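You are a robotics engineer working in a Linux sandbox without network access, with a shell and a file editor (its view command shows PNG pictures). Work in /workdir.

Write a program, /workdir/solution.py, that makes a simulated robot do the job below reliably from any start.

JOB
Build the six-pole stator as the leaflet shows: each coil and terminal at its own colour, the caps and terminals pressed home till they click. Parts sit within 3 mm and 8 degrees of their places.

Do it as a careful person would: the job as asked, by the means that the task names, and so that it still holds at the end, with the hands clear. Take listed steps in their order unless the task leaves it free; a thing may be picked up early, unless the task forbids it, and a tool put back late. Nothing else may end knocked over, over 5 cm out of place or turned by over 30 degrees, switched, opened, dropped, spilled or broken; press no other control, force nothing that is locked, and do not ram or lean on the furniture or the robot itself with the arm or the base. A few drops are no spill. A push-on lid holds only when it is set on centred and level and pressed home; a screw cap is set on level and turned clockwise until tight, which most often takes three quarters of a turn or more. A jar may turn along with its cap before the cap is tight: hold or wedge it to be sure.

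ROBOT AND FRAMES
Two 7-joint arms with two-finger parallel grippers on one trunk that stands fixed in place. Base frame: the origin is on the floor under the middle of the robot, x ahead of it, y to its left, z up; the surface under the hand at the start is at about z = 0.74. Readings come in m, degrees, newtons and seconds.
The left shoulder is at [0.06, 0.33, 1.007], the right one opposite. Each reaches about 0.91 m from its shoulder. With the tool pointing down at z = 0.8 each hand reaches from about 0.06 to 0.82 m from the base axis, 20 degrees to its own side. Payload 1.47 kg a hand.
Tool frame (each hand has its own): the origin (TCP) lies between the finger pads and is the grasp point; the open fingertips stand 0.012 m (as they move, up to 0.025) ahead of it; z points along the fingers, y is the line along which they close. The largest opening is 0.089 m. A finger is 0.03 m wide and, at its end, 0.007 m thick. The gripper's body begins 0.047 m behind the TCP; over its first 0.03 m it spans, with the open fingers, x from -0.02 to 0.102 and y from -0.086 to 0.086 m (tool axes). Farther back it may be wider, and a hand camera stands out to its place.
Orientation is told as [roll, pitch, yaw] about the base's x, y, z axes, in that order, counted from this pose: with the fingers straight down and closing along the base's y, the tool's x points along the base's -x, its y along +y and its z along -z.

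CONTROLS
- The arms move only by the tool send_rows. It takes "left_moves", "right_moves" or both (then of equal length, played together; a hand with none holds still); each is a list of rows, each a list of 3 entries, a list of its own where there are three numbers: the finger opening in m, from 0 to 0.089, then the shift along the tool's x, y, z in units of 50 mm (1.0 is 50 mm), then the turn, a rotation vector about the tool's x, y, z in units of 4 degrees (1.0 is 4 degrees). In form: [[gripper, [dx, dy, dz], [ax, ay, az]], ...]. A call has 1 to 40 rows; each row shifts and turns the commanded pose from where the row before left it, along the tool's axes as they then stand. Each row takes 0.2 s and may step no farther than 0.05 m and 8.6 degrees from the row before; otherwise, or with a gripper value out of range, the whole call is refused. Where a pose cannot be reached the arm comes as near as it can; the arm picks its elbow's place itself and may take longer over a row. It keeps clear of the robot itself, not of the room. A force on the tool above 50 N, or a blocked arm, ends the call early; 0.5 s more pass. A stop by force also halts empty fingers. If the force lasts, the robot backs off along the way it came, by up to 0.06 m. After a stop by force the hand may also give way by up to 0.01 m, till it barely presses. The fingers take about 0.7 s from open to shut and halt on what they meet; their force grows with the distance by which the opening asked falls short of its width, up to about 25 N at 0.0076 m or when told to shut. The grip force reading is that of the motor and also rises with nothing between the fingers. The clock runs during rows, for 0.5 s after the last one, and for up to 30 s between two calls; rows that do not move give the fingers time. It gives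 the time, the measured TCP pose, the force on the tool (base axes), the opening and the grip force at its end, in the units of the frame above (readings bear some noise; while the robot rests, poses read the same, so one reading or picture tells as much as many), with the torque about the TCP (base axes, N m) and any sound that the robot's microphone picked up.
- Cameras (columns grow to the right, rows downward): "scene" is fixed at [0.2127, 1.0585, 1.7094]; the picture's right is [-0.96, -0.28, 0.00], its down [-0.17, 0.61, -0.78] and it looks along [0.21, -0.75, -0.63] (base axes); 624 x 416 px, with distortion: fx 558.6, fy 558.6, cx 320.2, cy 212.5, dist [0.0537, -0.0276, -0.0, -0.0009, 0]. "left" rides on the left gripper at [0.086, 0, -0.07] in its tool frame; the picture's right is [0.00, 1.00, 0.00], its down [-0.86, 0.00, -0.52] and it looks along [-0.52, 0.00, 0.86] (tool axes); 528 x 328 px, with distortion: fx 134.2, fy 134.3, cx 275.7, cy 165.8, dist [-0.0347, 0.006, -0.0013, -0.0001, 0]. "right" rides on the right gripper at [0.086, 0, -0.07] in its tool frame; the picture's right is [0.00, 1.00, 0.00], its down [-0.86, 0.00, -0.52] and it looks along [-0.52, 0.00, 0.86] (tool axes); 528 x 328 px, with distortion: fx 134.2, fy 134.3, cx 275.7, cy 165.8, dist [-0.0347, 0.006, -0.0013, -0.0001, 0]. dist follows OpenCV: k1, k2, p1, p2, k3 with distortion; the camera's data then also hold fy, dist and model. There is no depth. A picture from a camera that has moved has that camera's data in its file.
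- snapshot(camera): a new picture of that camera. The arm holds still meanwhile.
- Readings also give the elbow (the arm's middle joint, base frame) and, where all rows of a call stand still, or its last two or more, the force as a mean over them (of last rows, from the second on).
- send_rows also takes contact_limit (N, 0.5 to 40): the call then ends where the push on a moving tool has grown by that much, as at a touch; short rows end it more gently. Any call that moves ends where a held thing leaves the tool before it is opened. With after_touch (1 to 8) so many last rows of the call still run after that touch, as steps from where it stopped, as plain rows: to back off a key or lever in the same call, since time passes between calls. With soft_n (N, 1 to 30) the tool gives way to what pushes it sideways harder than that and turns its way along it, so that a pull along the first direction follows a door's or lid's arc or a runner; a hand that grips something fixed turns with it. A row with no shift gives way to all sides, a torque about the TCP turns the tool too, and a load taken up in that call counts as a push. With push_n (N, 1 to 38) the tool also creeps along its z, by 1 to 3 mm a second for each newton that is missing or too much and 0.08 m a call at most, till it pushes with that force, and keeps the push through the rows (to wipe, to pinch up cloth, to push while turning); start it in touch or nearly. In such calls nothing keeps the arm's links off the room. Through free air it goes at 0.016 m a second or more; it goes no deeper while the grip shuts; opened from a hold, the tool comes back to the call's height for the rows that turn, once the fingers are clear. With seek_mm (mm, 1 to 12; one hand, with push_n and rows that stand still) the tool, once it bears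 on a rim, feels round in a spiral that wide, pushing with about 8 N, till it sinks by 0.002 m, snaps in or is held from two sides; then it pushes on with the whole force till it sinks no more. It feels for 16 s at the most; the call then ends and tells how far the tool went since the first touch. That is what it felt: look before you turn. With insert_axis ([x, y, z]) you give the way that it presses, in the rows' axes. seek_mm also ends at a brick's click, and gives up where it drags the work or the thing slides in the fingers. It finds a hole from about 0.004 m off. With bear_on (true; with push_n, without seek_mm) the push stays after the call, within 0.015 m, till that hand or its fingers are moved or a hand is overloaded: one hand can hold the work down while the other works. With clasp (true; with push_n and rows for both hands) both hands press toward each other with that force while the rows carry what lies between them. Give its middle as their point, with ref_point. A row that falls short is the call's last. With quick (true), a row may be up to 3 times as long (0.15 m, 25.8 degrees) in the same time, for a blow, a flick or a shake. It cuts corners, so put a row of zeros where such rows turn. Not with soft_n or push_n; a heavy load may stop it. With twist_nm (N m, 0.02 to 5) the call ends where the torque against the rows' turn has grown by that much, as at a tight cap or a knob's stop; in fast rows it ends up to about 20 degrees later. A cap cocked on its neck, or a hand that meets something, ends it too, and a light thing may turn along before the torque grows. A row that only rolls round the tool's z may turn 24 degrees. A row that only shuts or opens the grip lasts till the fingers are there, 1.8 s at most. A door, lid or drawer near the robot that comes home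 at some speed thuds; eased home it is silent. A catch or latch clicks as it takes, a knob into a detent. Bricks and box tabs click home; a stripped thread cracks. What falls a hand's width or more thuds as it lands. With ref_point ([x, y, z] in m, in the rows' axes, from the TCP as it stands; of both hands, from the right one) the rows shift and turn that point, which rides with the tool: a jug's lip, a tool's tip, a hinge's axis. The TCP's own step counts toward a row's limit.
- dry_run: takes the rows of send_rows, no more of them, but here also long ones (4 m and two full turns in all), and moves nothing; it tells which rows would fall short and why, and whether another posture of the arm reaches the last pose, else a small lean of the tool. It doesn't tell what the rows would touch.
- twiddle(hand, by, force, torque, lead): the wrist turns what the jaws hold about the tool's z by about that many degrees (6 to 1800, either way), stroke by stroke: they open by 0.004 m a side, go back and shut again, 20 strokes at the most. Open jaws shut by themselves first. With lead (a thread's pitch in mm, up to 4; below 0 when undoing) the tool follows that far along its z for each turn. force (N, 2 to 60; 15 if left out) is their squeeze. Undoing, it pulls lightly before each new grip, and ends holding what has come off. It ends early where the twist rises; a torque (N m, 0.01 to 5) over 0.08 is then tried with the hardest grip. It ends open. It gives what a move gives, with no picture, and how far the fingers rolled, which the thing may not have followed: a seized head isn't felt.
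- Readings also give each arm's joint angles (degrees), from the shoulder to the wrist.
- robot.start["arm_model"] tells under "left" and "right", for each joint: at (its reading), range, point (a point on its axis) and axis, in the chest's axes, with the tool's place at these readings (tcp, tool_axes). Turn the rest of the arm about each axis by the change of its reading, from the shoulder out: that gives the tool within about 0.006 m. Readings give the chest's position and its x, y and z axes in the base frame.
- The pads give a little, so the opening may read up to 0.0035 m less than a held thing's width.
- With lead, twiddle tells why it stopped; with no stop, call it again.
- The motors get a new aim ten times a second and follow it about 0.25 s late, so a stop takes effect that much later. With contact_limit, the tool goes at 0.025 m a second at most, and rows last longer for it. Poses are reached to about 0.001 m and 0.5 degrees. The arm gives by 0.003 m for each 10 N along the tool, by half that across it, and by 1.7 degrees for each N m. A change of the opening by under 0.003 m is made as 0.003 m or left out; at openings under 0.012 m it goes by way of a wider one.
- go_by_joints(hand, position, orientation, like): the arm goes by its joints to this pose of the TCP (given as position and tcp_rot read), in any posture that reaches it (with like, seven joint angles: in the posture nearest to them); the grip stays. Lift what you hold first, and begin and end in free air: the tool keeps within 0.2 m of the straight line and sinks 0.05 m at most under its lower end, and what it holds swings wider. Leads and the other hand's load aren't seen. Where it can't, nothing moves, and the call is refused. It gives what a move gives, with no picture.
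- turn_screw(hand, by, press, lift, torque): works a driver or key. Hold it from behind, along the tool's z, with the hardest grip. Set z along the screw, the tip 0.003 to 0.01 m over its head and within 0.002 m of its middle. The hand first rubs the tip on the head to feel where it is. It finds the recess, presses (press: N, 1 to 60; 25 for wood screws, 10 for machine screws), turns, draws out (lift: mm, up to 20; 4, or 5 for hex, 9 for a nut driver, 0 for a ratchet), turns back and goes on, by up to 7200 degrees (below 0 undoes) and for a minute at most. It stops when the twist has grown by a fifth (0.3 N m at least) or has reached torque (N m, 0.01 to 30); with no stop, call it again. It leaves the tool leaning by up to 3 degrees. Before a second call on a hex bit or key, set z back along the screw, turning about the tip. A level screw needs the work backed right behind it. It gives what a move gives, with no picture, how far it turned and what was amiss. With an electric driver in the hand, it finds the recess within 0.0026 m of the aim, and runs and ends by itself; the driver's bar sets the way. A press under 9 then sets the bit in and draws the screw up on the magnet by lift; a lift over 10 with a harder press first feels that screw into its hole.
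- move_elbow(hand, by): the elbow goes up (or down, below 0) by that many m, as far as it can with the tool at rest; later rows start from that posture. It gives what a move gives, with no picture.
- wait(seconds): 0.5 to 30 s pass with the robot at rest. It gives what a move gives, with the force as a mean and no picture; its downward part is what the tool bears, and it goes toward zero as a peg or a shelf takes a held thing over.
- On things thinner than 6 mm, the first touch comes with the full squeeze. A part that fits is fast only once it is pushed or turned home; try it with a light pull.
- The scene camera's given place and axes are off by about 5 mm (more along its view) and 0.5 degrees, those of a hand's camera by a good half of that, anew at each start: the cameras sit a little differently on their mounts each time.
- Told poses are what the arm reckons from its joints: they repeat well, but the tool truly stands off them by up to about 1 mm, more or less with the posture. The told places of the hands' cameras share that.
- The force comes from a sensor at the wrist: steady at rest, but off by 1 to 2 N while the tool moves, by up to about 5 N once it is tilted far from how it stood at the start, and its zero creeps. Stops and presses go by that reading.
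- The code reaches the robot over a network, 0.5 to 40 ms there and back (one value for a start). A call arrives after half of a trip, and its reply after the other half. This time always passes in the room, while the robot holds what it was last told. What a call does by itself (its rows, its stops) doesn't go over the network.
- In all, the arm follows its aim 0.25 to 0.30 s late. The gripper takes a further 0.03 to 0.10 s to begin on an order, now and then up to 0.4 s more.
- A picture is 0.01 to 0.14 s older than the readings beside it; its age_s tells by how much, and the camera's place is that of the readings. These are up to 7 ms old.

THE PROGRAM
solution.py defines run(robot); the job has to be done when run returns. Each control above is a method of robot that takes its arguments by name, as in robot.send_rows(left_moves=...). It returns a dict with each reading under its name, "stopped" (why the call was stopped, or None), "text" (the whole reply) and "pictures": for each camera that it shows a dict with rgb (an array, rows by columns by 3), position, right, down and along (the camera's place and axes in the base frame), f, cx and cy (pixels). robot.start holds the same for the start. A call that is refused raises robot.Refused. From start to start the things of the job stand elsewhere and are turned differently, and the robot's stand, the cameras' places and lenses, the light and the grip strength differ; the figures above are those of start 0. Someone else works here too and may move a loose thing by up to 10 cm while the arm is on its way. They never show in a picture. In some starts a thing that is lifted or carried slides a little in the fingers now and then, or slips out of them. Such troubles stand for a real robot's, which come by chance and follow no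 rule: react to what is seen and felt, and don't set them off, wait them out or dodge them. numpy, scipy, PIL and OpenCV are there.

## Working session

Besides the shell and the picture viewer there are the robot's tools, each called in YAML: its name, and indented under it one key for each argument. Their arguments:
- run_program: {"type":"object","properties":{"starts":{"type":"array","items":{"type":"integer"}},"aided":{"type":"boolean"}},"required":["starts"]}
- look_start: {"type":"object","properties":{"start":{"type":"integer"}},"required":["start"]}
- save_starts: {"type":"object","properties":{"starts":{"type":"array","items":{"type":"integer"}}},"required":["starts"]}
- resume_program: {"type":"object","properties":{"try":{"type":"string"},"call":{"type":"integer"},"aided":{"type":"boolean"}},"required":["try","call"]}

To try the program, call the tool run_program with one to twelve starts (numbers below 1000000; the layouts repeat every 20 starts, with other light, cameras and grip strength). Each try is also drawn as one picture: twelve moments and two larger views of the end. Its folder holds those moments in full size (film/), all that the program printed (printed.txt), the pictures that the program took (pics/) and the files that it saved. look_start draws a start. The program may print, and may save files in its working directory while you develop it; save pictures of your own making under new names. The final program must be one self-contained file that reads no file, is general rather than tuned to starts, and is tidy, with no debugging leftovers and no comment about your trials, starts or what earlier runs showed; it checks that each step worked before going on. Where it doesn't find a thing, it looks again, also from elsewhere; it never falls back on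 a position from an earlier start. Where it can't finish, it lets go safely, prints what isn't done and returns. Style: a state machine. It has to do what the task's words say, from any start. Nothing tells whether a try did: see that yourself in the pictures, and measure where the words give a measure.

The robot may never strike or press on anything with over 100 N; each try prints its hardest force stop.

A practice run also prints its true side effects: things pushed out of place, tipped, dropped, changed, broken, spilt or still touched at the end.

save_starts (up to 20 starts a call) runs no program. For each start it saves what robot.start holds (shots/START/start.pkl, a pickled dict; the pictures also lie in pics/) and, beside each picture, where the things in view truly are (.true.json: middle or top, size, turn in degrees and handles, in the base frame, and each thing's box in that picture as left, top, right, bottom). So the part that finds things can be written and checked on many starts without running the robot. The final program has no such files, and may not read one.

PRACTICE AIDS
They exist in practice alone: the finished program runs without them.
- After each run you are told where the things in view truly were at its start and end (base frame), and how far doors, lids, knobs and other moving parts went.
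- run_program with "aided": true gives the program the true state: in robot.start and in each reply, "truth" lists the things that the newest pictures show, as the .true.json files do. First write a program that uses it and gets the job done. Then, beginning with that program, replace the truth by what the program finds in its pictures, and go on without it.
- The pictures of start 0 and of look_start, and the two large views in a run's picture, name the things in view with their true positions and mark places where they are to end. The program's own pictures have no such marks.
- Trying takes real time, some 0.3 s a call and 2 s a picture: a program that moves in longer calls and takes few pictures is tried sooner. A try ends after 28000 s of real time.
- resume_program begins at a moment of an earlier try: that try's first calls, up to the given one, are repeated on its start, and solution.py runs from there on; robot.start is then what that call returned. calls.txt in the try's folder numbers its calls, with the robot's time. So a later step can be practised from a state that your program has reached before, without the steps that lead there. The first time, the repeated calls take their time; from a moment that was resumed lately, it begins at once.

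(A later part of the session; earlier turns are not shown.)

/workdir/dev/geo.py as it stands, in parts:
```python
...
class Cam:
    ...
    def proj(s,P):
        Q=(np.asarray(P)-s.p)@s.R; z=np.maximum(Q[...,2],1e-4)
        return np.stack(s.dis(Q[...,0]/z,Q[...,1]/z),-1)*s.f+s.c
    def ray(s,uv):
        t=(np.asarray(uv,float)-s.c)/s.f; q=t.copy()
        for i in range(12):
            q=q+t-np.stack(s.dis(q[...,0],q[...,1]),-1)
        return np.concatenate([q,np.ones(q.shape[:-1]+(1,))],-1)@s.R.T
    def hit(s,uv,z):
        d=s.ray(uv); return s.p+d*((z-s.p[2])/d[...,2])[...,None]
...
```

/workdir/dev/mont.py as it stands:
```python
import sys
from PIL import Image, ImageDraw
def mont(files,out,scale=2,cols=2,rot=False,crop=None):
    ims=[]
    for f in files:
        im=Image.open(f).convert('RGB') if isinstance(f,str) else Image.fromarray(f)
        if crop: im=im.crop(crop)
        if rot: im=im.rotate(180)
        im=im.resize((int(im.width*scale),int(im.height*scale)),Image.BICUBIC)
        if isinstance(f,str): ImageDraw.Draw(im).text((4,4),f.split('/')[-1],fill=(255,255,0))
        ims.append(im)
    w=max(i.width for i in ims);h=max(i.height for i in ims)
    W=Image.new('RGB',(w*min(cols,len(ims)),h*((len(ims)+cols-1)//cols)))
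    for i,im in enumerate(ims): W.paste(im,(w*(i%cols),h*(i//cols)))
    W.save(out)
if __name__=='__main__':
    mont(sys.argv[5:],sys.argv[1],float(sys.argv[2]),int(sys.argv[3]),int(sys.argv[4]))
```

View /tmp/a.png

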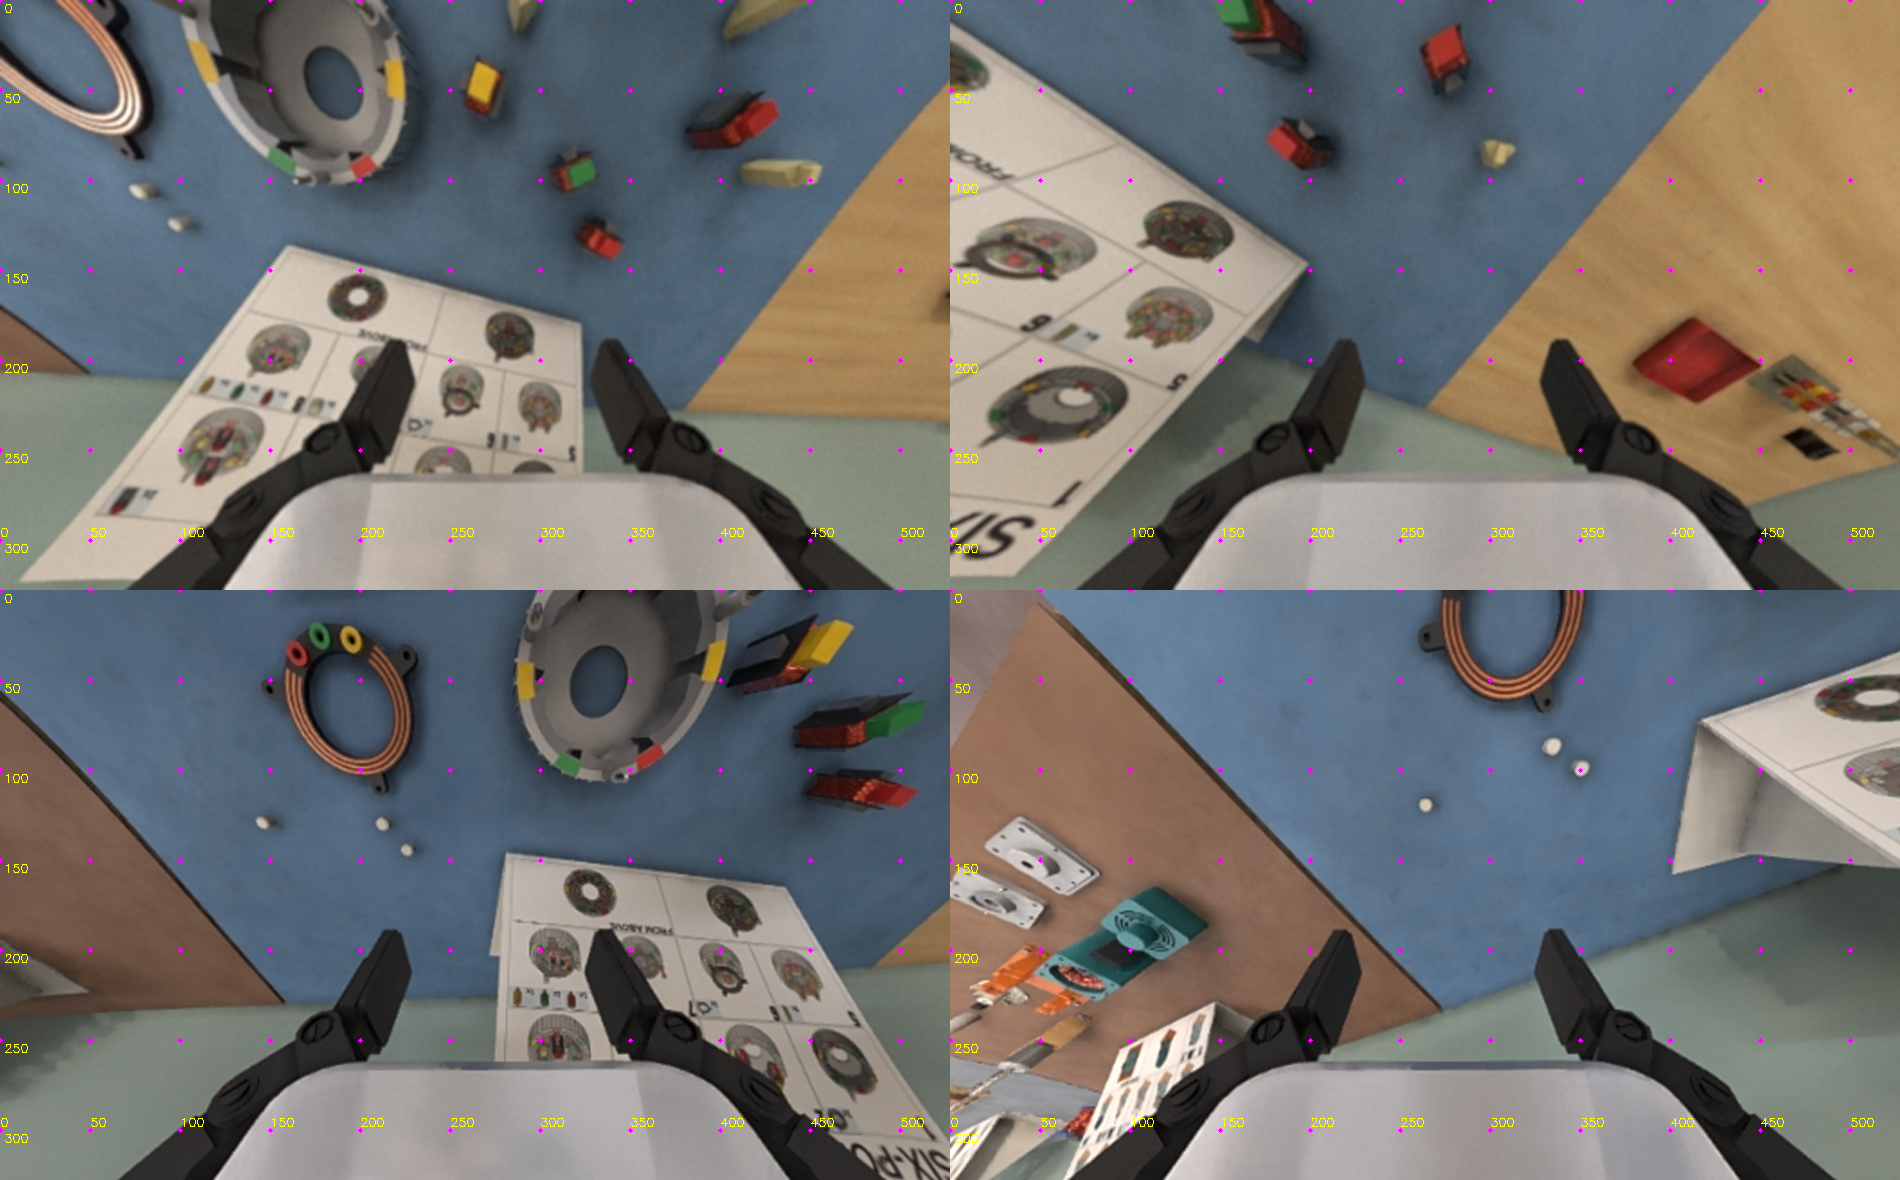

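View /tmp/b.png

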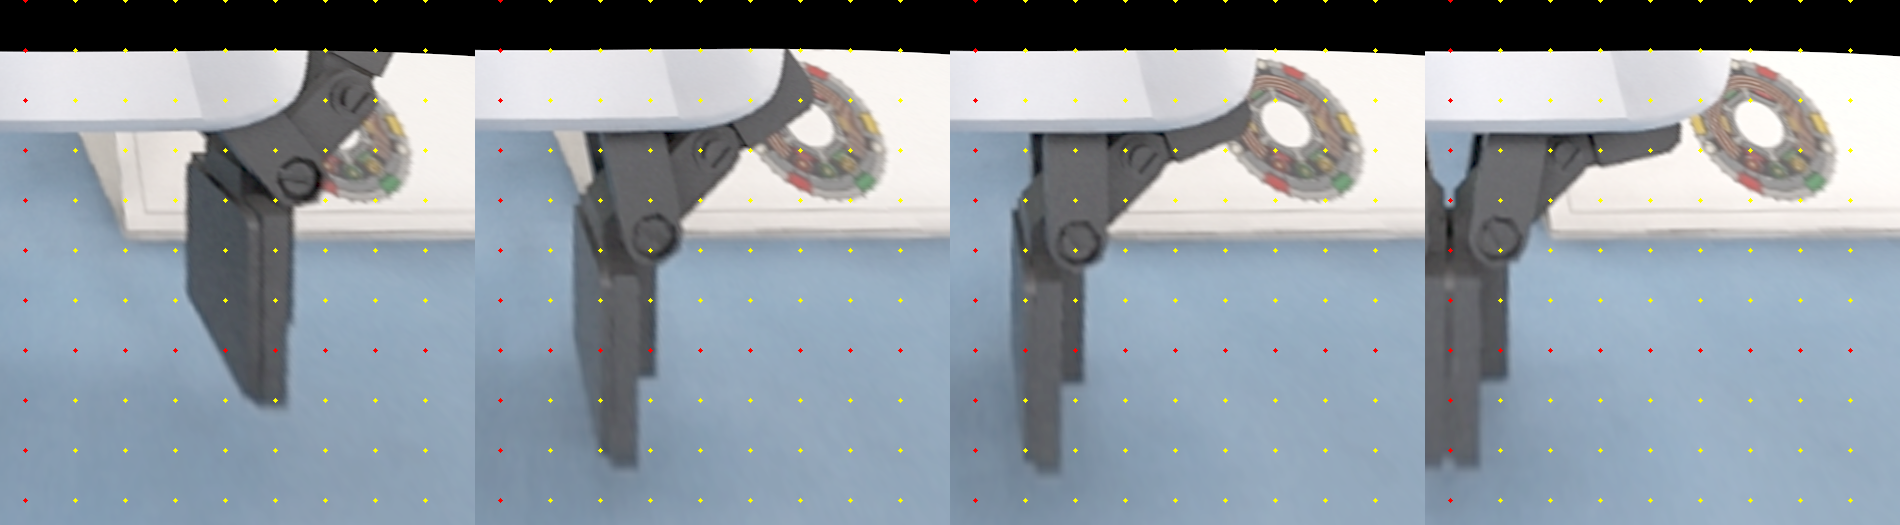

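```bash
cd /workdir; cat > /tmp/v.py <<'EOF'
import sys,pickle; sys.path.insert(0,'/workdir/dev')
from geo import *
from mont import mont
np.set_printoptions(precision=3,suppress=True)
S=pickle.load(open('runs/013_start27/shots.pkl','rb'))
C=lambda i:Cam(S[i]['pic'])
br=[C(1).hit([160,136.5],.742),C(9).hit([281.5,146.5],.742),C(10).hit([417,73],.742)]
bl=[C(1).hit([323,180],.742),C(9).hit([437,165],.742),C(2).hit([199,146.5],.742)]
print(br,bl,C(10).hit([402,157.5],.742))
br=np.mean(br,0);bl=np.mean(bl,0); u=(bl-br)/np.linalg.norm(bl-br); print(np.linalg.norm(bl-br),u)
for i,px,o in ((1,[11,323],br),(2,[35,320],bl)):
    d=C(i).ray(np.array(px,float)); t=(o-C(i).p)@u/(d@u); P=C(i).p+t*d-o; print(P,np.hypot(*P[:2]),np.linalg.norm(P),np.degrees(np.arctan2(P[2],np.hypot(*P[:2]))))
ims=[]
for st in (20,27,31,42):
    S=pickle.load(open(f'runs/013_start{st}/shots.pkl','rb'))
    g=np.arange(0,1,0.0025); X,Y=np.meshgrid(1.15-np.arange(0,1.05,0.0025),0.8-np.arange(0,1.6,0.0025),indexing='ij'); P=np.stack([X,Y,0*X+.74],-1)
    out=np.zeros(X.shape+(3,),np.uint8); best=np.full(X.shape,9.)
    for i in (0,1,2,3,4,8,9,10,11,12):
        c=Cam(S[i]['pic']); uv=c.proj(P).astype(np.float32); Q=(P-c.p)@c.R
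        ok=(Q[...,2]>0)&(np.hypot(Q[...,0],Q[...,1])<2.4*Q[...,2])&(uv[...,0]>0)&(uv[...,0]<527)&(uv[...,1]>0)&(uv[...,1]<185)
        d=np.linalg.norm(P-c.p,axis=-1); k=ok&(d<best); out[k]=cv2.remap(c.rgb,uv[...,0],uv[...,1],1)[k]; best[k]=d[k]
    out[::40,::40]=255; ims.append(out)
mont(ims,'/tmp/a.png',1.3,2)
EOF
python3 /tmp/v.py
```

```text
[array([ 0.587, -0.129,  0.742]), array([ 0.592, -0.131,  0.742]), array([ 0.59 , -0.133,  0.742])] [array([0.678, 0.284, 0.742]), array([0.682, 0.283, 0.742]), array([0.676, 0.28 , 0.742])] [ 0.775 -0.173  0.742]
0.42282250656597403 [0.21  0.978 0.   ]
[ 0.145 -0.031  0.26 ] 0.14786630913652937 0.2992696948810267 60.39020614524283
[ 0.124 -0.027  0.263] 0.1266324335854675 0.2916571465803012 64.2667125225591
```

View /tmp/a.png

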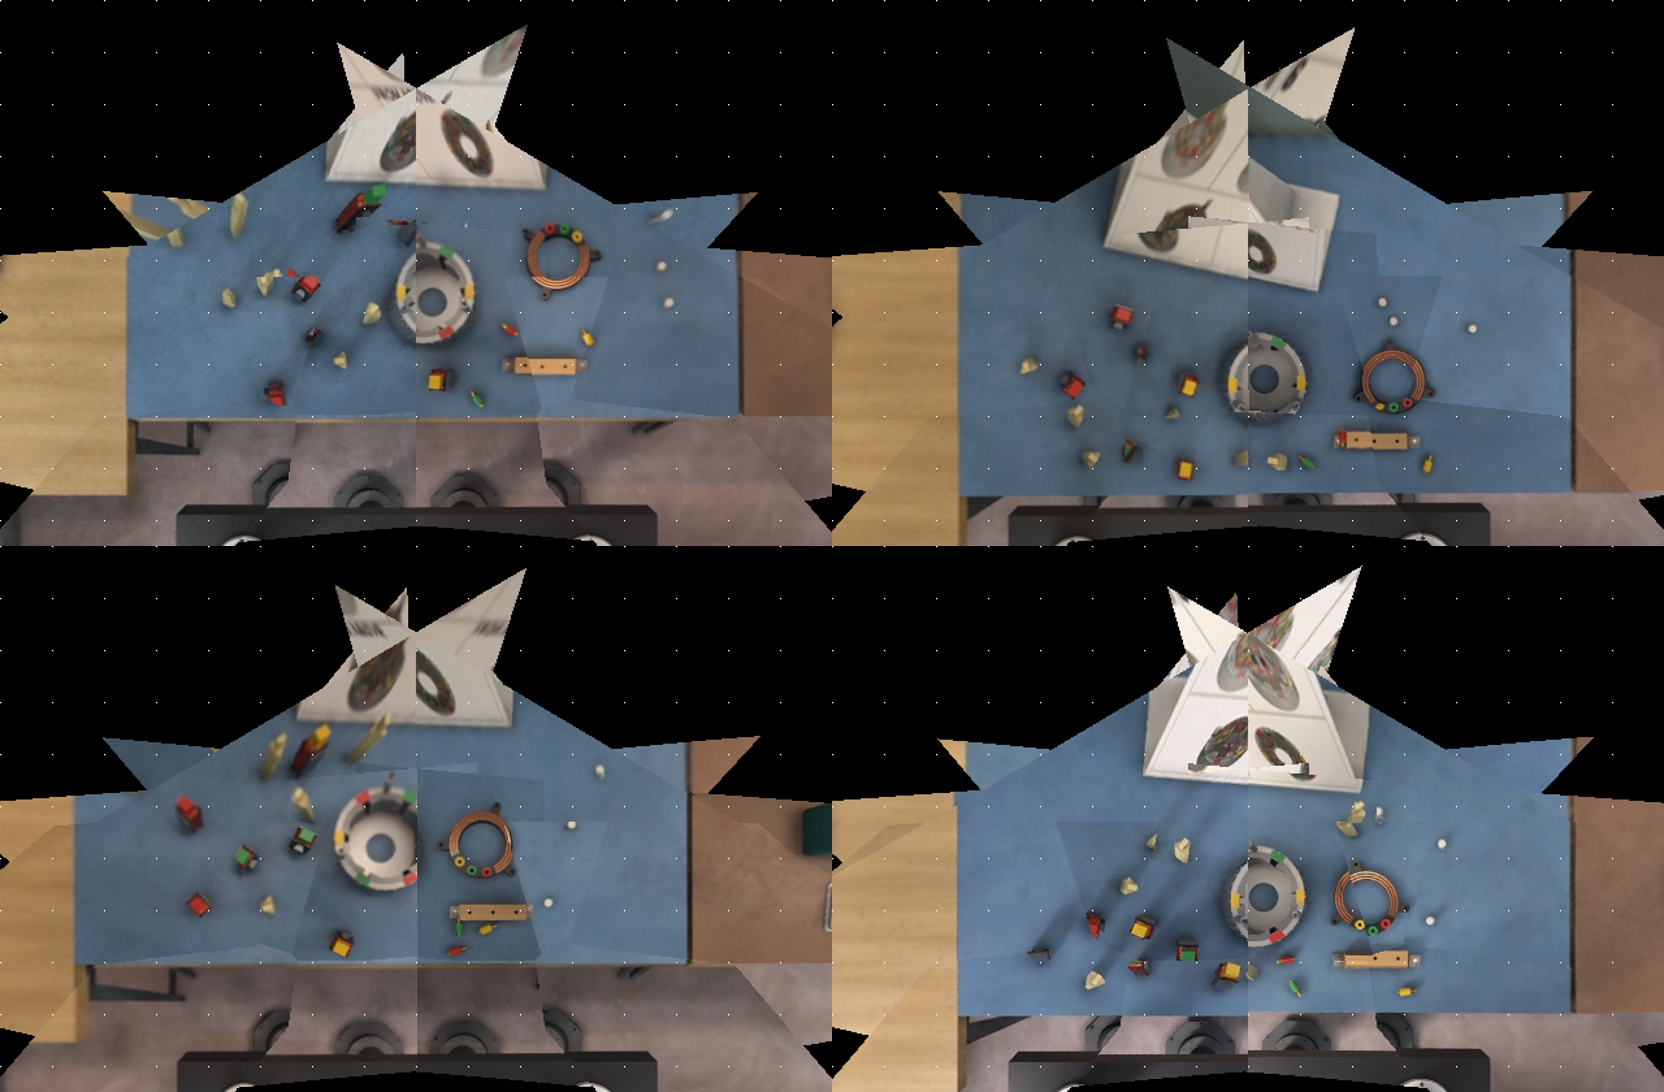

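```bash
cd /workdir; ls; ls src dev runs; cat mk.sh; cat src/a_head.py src/b_arm.py
```

```text
dev
mk.sh
pics
runs
shots
solution.py
src
start0
dev:
ba.py
ba4.pkl
base.py
e1.py
e2.py
e3.py
e4.py
e5.py
e6.py
e7.py
e8.py
e9.py
exp.py
fit.py
geo.py
kin.py
mont.py
reach.py
sh.py

runs:
002_start1
003_start1
004_start1
005_start1
006_start1
007_start1
008_start1
009_start1
010_start1
011_start21
012_start20
012_start27
012_start31
012_start35
012_start36
012_start42
013_start20
013_start27
013_start31
013_start42

src:
a_head.py
b_arm.py
#!/bin/bash
cd /workdir; cat "$@" > solution.py; python3 -c "import ast;ast.parse(open('solution.py').read())"
"""Builds the six-pole stator: coils, wedges, ring, caps and terminals, in the leaflet's order."""
import itertools
from collections import namedtuple

import cv2
import numpy as np
from scipy import ndimage
from scipy.spatial.transform import Rotation

MM = 1e-3
UP = np.array([0.0, 0.0, 1.0])


# ------------------------------------------------------------------ poses (4 x 4 matrices)

def shift(x=0.0, y=0.0, z=0.0):
    pose = np.eye(4)
    pose[:3, 3] = x, y, z
    return pose


def spin(vector):
    """The turn by a rotation vector in radians."""
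    pose = np.eye(4)
    pose[:3, :3] = cv2.Rodrigues(np.asarray(vector, float))[0]
    return pose


def turn(axis, degrees):
    return spin(np.eye(3)['xyz'.index(axis)] * np.radians(degrees))


def rotvec(pose):
    return Rotation.from_matrix(pose[:3, :3]).as_rotvec()


def inverse(pose):
    back = np.eye(4)
    back[:3, :3] = pose[:3, :3].T
    back[:3, 3] = -pose[:3, :3].T @ pose[:3, 3]
    return back


def apply(pose, points):
    return np.asarray(points) @ pose[:3, :3].T + pose[:3, 3]


def raised(pose, by):
    return shift(z=by) @ pose


def at_height(pose, z):
    return raised(pose, z - pose[2, 3])


def heading(vector):
    return np.degrees(np.arctan2(vector[1], vector[0]))


def wrapped(degrees):
    return (degrees + 180) % 360 - 180


def apart(a, b):
    """Distance in m and angle in degrees between two poses."""
    return np.linalg.norm(a[:3, 3] - b[:3, 3]), np.degrees(np.linalg.norm(rotvec(inverse(a) @ b)))


def between(a, b, share):
    pose = a @ spin(rotvec(inverse(a) @ b) * share)
    pose[:3, 3] = a[:3, 3] + (b[:3, 3] - a[:3, 3]) * share
    return pose


DOWN = turn('y', 180)


def tool_pose(position, angles):
    pose = shift(*position)
    pose[:3, :3] = Rotation.from_euler('xyz', angles, degrees=True).as_matrix()
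    return pose @ DOWN


def tool_angles(pose):
    return Rotation.from_matrix((pose @ DOWN)[:3, :3]).as_euler('xyz', degrees=True)


# ------------------------------------------------------------------ the arms

OPEN = 0.089
TABLE = 0.74
FINGER_REACH = ([0.0, 0.012, 0.02, 0.03, 0.04, 0.06, 0.089], [0.0248, 0.0255, 0.0257, 0.0254, 0.0246, 0.0216, 0.0126])


def tip_ahead(opening):
    """How far the fingertips stand ahead of the TCP at this opening."""
    return float(np.interp(opening, *FINGER_REACH))


class Chain:
    """The joints of one arm: tells which poses are in reach, and in which posture."""

    def __init__(self, start, side):
        model = start['arm_model'][side]
        chest = shift(*start['chest position'])
        chest[:3, :3] = np.array(start['chest axes']).T
        self.zero = np.radians(model['at'])
        self.axes = np.array(model['axis']) @ chest[:3, :3].T
        self.axes /= np.linalg.norm(self.axes, axis=1)[:, None]
        self.points = apply(chest, model['point'])
        self.limits = np.radians(model['range']) + np.radians([6, -6])
        self.limits[3] = np.radians([28, model['range'][3][1] - 3])
        self.tool = tool_pose(start[side + '_position'], start[side + '_tcp_rot'])
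        self.shoulder = self.points[0]
        self.sense = np.sign(self.axes[0, 2])

    def forward(self, joints):
        """The tool's pose, and each joint's axis and a point on it."""
        pose, axes, points = np.eye(4), [], []
        for axis, point, angle in zip(self.axes, self.points, joints - self.zero):
            axes.append(pose[:3, :3] @ axis)
            points.append(pose[:3, :3] @ point + pose[:3, 3])
            step = spin(axis * angle)
            step[:3, 3] = point - step[:3, :3] @ point
            pose = pose @ step
        return pose @ self.tool, np.array(axes), np.array(points)

    def solve(self, goal, swivels=(0, 30, -30, 60, -60)):
        """Joint angles with the elbow high that reach the pose well within the limits, or None."""
        wrist = goal[:3, 3] - 0.247 * goal[:3, 2] - self.shoulder
        if np.linalg.norm(wrist) > 0.72:
            return None
        for swivel in swivels:
            joints = np.radians([self.sense * heading(wrist) - swivel, 15, swivel, 110, 0, 50, 0])
            joints[6] = rotvec(inverse(self.forward(joints)[0]) @ goal)[2] * self.sense
            joints = self.follow(joints, goal, np.array([1, 1, 0.05, 1, 1, 1, 1]))
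            if joints is None:
                return None
            joints[6] = np.radians(wrapped(np.degrees(joints[6])))
            if self.allows(joints):
                return joints
        return None

    def follow(self, joints, goal, weight=np.ones(7)):
        """The joint angles near the given ones that put the tool at the pose, or None."""
        for _ in range(30):
            pose, axes, points = self.forward(joints)
            error = np.r_[goal[:3, 3] - pose[:3, 3], 0.3 * pose[:3, :3] @ rotvec(inverse(pose) @ goal)]
            if np.linalg.norm(error) < 2e-4:
                return joints
            jacobian = np.c_[np.cross(axes, pose[:3, 3] - points), 0.3 * axes].T * weight
            step = weight * (jacobian.T @ np.linalg.solve(jacobian @ jacobian.T + 2e-4 * np.eye(6), error))
            joints = joints + step / max(1, np.abs(step).max() / 0.5)
        return None

    def allows(self, joints):
        return bool(np.all((joints > self.limits[:, 0]) & (joints < self.limits[:, 1])))


class Arm:
    """One arm with its gripper. `aim` is the commanded pose, `pose` the measured one."""

    def __init__(self, robot, side):
        self.robot, self.side = robot, side
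        self.chain = Chain(robot.start, side)
        self.opening = OPEN
        self.note(robot.start)
        self.aim = self.pose

    def note(self, reply):
        def reading(name):
            return reply[f'{self.side}_{name}']
        self.pose = tool_pose(reading('position'), reading('tcp_rot'))
        self.force = np.array(reply.get(f'{self.side}_mean force', reading('contact_force')), float)
        self.width = reading('width')
        self.joints = np.radians(reading('joint angles'))
        self.text, self.stopped = reply['text'], reply['stopped']
        self.reply = reply

    def send(self, rows, **options):
        self.note(self.robot.send_rows(**{self.side + '_moves': rows}, **options))

    def rows_to(self, goal, stride, angle):
        distance, degrees = apart(self.aim, goal)
        count = int(max(1, np.ceil(distance / stride), np.ceil(degrees / angle)))
        poses = [between(self.aim, goal, i / count) for i in range(count + 1)]
        steps = [inverse(a) @ b for a, b in zip(poses, poses[1:])]
        self.aim = goal
        return [[self.opening, (s[:3, 3] / 0.05).tolist(), (np.degrees(rotvec(s)) / 4).tolist()] for s in steps]

    def still(self, count):
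        return [[self.opening, [0, 0, 0], [0, 0, 0]]] * count

    def move(self, *goals, stride=0.035, angle=7.5, rest=1, **options):
        """Goes through the poses in straight lines. Tells whether nothing stopped the arm."""
        rows = [row for goal in goals for row in self.rows_to(goal, stride, angle)] + self.still(rest)
        for first in range(0, len(rows), 40):
            self.send(rows[first:first + 40], **options)
            if self.stopped:
                self.aim = self.pose
                return False
        return True

    def feel(self, goal, limit, stride=0.002):
        """Goes straight to the pose, but stops at a touch. Tells whether it got there."""
        start = self.aim
        if self.move(goal, stride=stride, rest=0, contact_limit=limit):
            return True
        way = goal[:3, 3] - start[:3, 3]
        self.aim = between(start, goal, np.clip((self.pose[:3, 3] - start[:3, 3]) @ way / (way @ way), 0, 1))
        return False

    def trim(self):
        """In free air: makes up for a commanded pose that has drifted from the one reckoned here."""
        distance, degrees = apart(self.aim, self.pose)
        if distance > 0.6 * MM or degrees > 0.4:
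            goal, self.aim = self.aim, self.pose
            self.move(goal)

    def grip(self, opening):
        self.opening = float(opening)
        self.send(self.still(3))

    def jump(self, goal):
        """Goes to the pose by the joints, in the elbow-up posture."""
        joints = self.chain.solve(goal)
        like = {} if joints is None else {'like': np.degrees(joints).tolist()}
        self.note(self.robot.go_by_joints(hand=self.side, position=goal[:3, 3].tolist(),
                                          orientation=tool_angles(goal).tolist(), **like))
        self.aim = goal
```

```bash
cd /workdir; cat dev/exp.py dev/e8.py dev/geo.py dev/sh.py
```

```text
import pickle
np.set_printoptions(precision=1,suppress=True,linewidth=190)
SHOTS=[]
def snap(arm,tag=''):
    r=arm.robot.snapshot(camera=arm.side)
    SHOTS.append(dict(tag=tag,cam=arm.side,pic=r['pictures'][arm.side],truth=r.get('truth'),last={k:v for k,v in arm.reply.items() if k not in('pictures','truth')}))
    pickle.dump(SHOTS,open('shots.pkl','wb'))
    return r
def show(arm,tag,ref=None):
    p=arm.pose if ref is None else inverse(ref)@arm.pose
    f=arm.force if ref is None else ref[:3,:3].T@arm.force
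    print(tag,'t',arm.reply['time'],p[:3,3]*1e3,tool_angles(p),'F',f,'T',arm.reply[arm.side+'_wrist_torque'],'w',arm.width,(arm.stopped or '')[:70],[l for l in arm.text.split('\n') if not l.startswith(('left_','right_','chest','time','stopped','left joints','right joints'))])
def T(x,y,z,yaw): return tool_pose([x,y,z],[0,0,yaw])
def yawpath(arm,goal):
    q=arm.chain.solve(goal); d=np.degrees((q[6]-arm.joints[6])-(q[0]-arm.joints[0]))*-arm.chain.sense
    a=wrapped(heading(goal[:3,0])-heading(arm.aim[:3,0])); a+=360*round((d-a)/360)
    out=[]
    for i in (1,2):
        p=turn('z',a*i/3)@arm.aim; p[:3,3]=arm.aim[:3,3]+(goal[:3,3]-arm.aim[:3,3])*i/3; out.append(p)
    return out+[goal]
def pick(A,obj,G,pre,tag):
    A.jump(at_height(obj@G,0.93)); A.grip(pre)
    A.move(raised(obj@G,0.03)); A.trim(); snap(A,tag+' pre'); A.move(obj@G,stride=0.01)
    A.grip(0.0); show(A,tag+' grip',obj)
    A.move(at_height(obj@G,0.93)); show(A,'lift',obj) if A.stopped else None
def peck(A,S,G,top,offs,limit,need,tag):
    for dx,dy in offs:
        P=S@shift(dx*MM,dy*MM)@G
        A.move(raised(P,top),stride=0.005); A.trim()
        A.feel(raised(P,-0.002),limit,0.003); show(A,f' {dx} {dy}',S)
        if A.width<0.002: print('LOST',A.stopped); return True
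        if A.pose[2,3]-P[2,3]<need: return True
        snap(A,tag+' stuck')
        A.move(at_height(A.aim,P[2,3]+top),stride=0.005)
    return False

def press(A,top,tag):
    """closed fingertips on a point"""
    P=shift(*top)@shift(z=0.0248)@turn('z',-90)@DOWN
    A.move(at_height(A.aim,0.91)); A.grip(0.0); A.move(at_height(P,0.91)); A.move(raised(P,0.012)); A.trim()
    A.feel(raised(P,-0.01),4); show(A,tag+' touch',HH)
    for k in range(8):
        A.move(raised(A.aim,-0.002),stride=0.002); show(A,'  push',HH)
        if A.stopped or A.force[2]>38: break
    A.move(at_height(A.aim,0.89)); A.trim(); snap(A,tag+' pressed')
HH=shift(0.4696,-0.030,TABLE)
def run(robot):
    L=Arm(robot,'left'); A=Arm(robot,'right'); H=HH
    L.jump(T(0.3,0.45,1.0,90))
    ring=shift(0.4942,-0.2296,TABLE)@turn('z',-10)
    G=turn('z',56)@shift(0.052,0,0.001+0.0257)@turn('z',-90)@DOWN
    print('=== ring'); pick(A,ring,G,0.035,'ring'); snap(A,'ring held')
    S=raised(H,0.075)
    A.move(*yawpath(A,at_height(S@G,0.93))); A.move(raised(S@G,0.022)); A.trim(); snap(A,'ring over')
    if not peck(A,S,G,0.018,[(0,0),(1,0),(-1,0),(0,1),(0,-1),(1,1),(-1,-1),(1,-1),(-1,1)],6,0.004,'ring'): return
    snap(A,'ring in'); A.grip(0.03); A.move(at_height(A.aim,0.89)); snap(A,'ring done')
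    for (x,y),a in zip([(0.444,-0.391),(0.391,-0.388),(0.522,-0.358)],(0,112,-112)):
        cap=shift(x,y,TABLE); G=shift(z=0.004+0.0256)@turn('z',-90)@DOWN
        S=H@turn('z',a)@shift(0.076,0,0.084)@turn('z',-a)
        print('=== cap',a); pick(A,cap,G,0.03,'cap'); snap(A,'cap held')
        A.move(*yawpath(A,at_height(S@G,0.93))); A.move(raised(S@G,0.012)); A.trim(); snap(A,'cap over')
        A.feel(raised(S@G,-0.002),4,0.001); show(A,'touch',S); snap(A,'cap touch')
        if a==0:
            for k in range(8):
                A.move(raised(A.aim,-0.0015),stride=0.0015); show(A,'  push',S)
                if A.stopped or A.force[2]>30: break
            A.move(raised(A.aim,A.force[2]*0.0003))
        A.grip(0.025); A.move(at_height(A.aim,0.89)); snap(A,'cap set')
        press(A,apply(S,[0,0,0.015]),'cap')
    for (x,y),a in zip([(0.350,-0.245),(0.350,-0.287)],(210,150)):
        t=shift(x,y,0.7455); G=shift(z=0.016+0.0256)@turn('z',0)@DOWN
        S=H@turn('z',a)@shift(0.0529,0,0.077)@turn('z',180)
        print('=== term',a); pick(A,t,G,0.03,'term'); snap(A,'term held')
        A.move(*yawpath(A,at_height(S@G,0.93))); A.move(raised(S@G,0.017)); A.trim(); snap(A,'term over')
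        A.feel(raised(S@G,-0.002),4,0.001); show(A,'touch',S); snap(A,'term touch')
        if a==210:
            for k in range(8):
                A.move(raised(A.aim,-0.0015),stride=0.0015); show(A,'  push',S)
                if A.stopped or A.force[2]>30: break
            A.move(raised(A.aim,A.force[2]*0.0003))
        A.grip(0.025); A.move(at_height(A.aim,0.90)); snap(A,'term set')
        press(A,apply(S,[0,0,0.037]),'term')
    t=shift(0.304,-0.171,0.747)@turn('z',86)@turn('y',-90)@shift(z=-0.0185)
    G=shift(0.006,0,0.025)@turn('y',45)@shift(0.015,0,0.0256)@DOWN
    print('=== lying',tool_angles(t@G),(t@G)[:3,3],A.chain.solve(t@G))
    A.move(at_height(A.aim,0.95)); snap(A,'end')
import numpy as np, cv2, pickle
from scipy.spatial.transform import Rotation as Rot
from scipy.optimize import least_squares
from scipy import ndimage as ndi
class Cam:
    def __init__(s,pic,corr=None):
        s.pic=pic; s.rgb=pic['rgb']
        R=np.array([pic['right'],pic['down'],pic['along']],float).T
        u,_,vt=np.linalg.svd(R); s.R=u@vt; s.p=np.array(pic['position'],float)
        if corr is not None:
            s.p=s.p+s.R@corr[:3]; s.R=s.R@Rot.from_rotvec(corr[3:6]).as_matrix()
        s.f=np.array([pic['f'],pic.get('fy',pic['f'])]); s.c=np.array([pic['cx'],pic['cy']],float); s.d=np.array(pic.get('dist',np.zeros(5)),float)
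        if corr is not None and len(corr)>6:
            s.f=s.f*(1+corr[6]); s.c=s.c+corr[7:9]
    def dis(s,x,y):
        k1,k2,p1,p2,k3=s.d; r2=x*x+y*y; g=1+r2*(k1+r2*(k2+r2*k3))
        return x*g+2*p1*x*y+p2*(r2+2*x*x), y*g+p1*(r2+2*y*y)+2*p2*x*y
    def proj(s,P):
        Q=(np.asarray(P)-s.p)@s.R; z=np.maximum(Q[...,2],1e-4)
        return np.stack(s.dis(Q[...,0]/z,Q[...,1]/z),-1)*s.f+s.c
    def ray(s,uv):
        t=(np.asarray(uv,float)-s.c)/s.f; q=t.copy()
        for i in range(12):
            q=q+t-np.stack(s.dis(q[...,0],q[...,1]),-1)
        return np.concatenate([q,np.ones(q.shape[:-1]+(1,))],-1)@s.R.T
    def hit(s,uv,z):
        d=s.ray(uv); return s.p+d*((z-s.p[2])/d[...,2])[...,None]
    def ortho(s,c,z,half,res,yaw=0):
        g=np.arange(-half,half+1e-9,res); X,Y=np.meshgrid(g,-g); a=np.radians(yaw)
        P=np.stack([c[0]+X*np.cos(a)-Y*np.sin(a),c[1]+X*np.sin(a)+Y*np.cos(a),np.full_like(X,z)],-1)
        uv=s.proj(P).astype(np.float32)
        return cv2.remap(s.rgb,uv[...,0],uv[...,1],cv2.INTER_CUBIC),P
def grid(im,half,res,step=0.005,scale=1):
    im=im.copy(); n=im.shape[0]
    k=int(half/step)
    for i in range(-k,k+1):
        p=int(round((half+i*step)/res))
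        for j in range(-k,k+1):
            q=int(round((half+j*step)/res))
            cv2.circle(im,(p,q),2 if (i%2==0 and j%2==0) else 1,(0,255,255) if i and j else (255,255,255),-1)
    return im
import sys,pickle; sys.path.insert(0,'/workdir/dev')
from mont import mont
S=pickle.load(open(sys.argv[1]+'/shots.pkl','rb'))
idx=[int(i) for i in sys.argv[4].split(',')] if len(sys.argv)>4 and sys.argv[4]!='all' else range(len(S))
crop=tuple(int(v) for v in sys.argv[5].split(',')) if len(sys.argv)>5 else None
print([(i,S[i]['tag']) for i in idx])
mont([S[i]['pic']['rgb'] for i in idx],'/tmp/a.png',float(sys.argv[2]),int(sys.argv[3]),True,crop)
```

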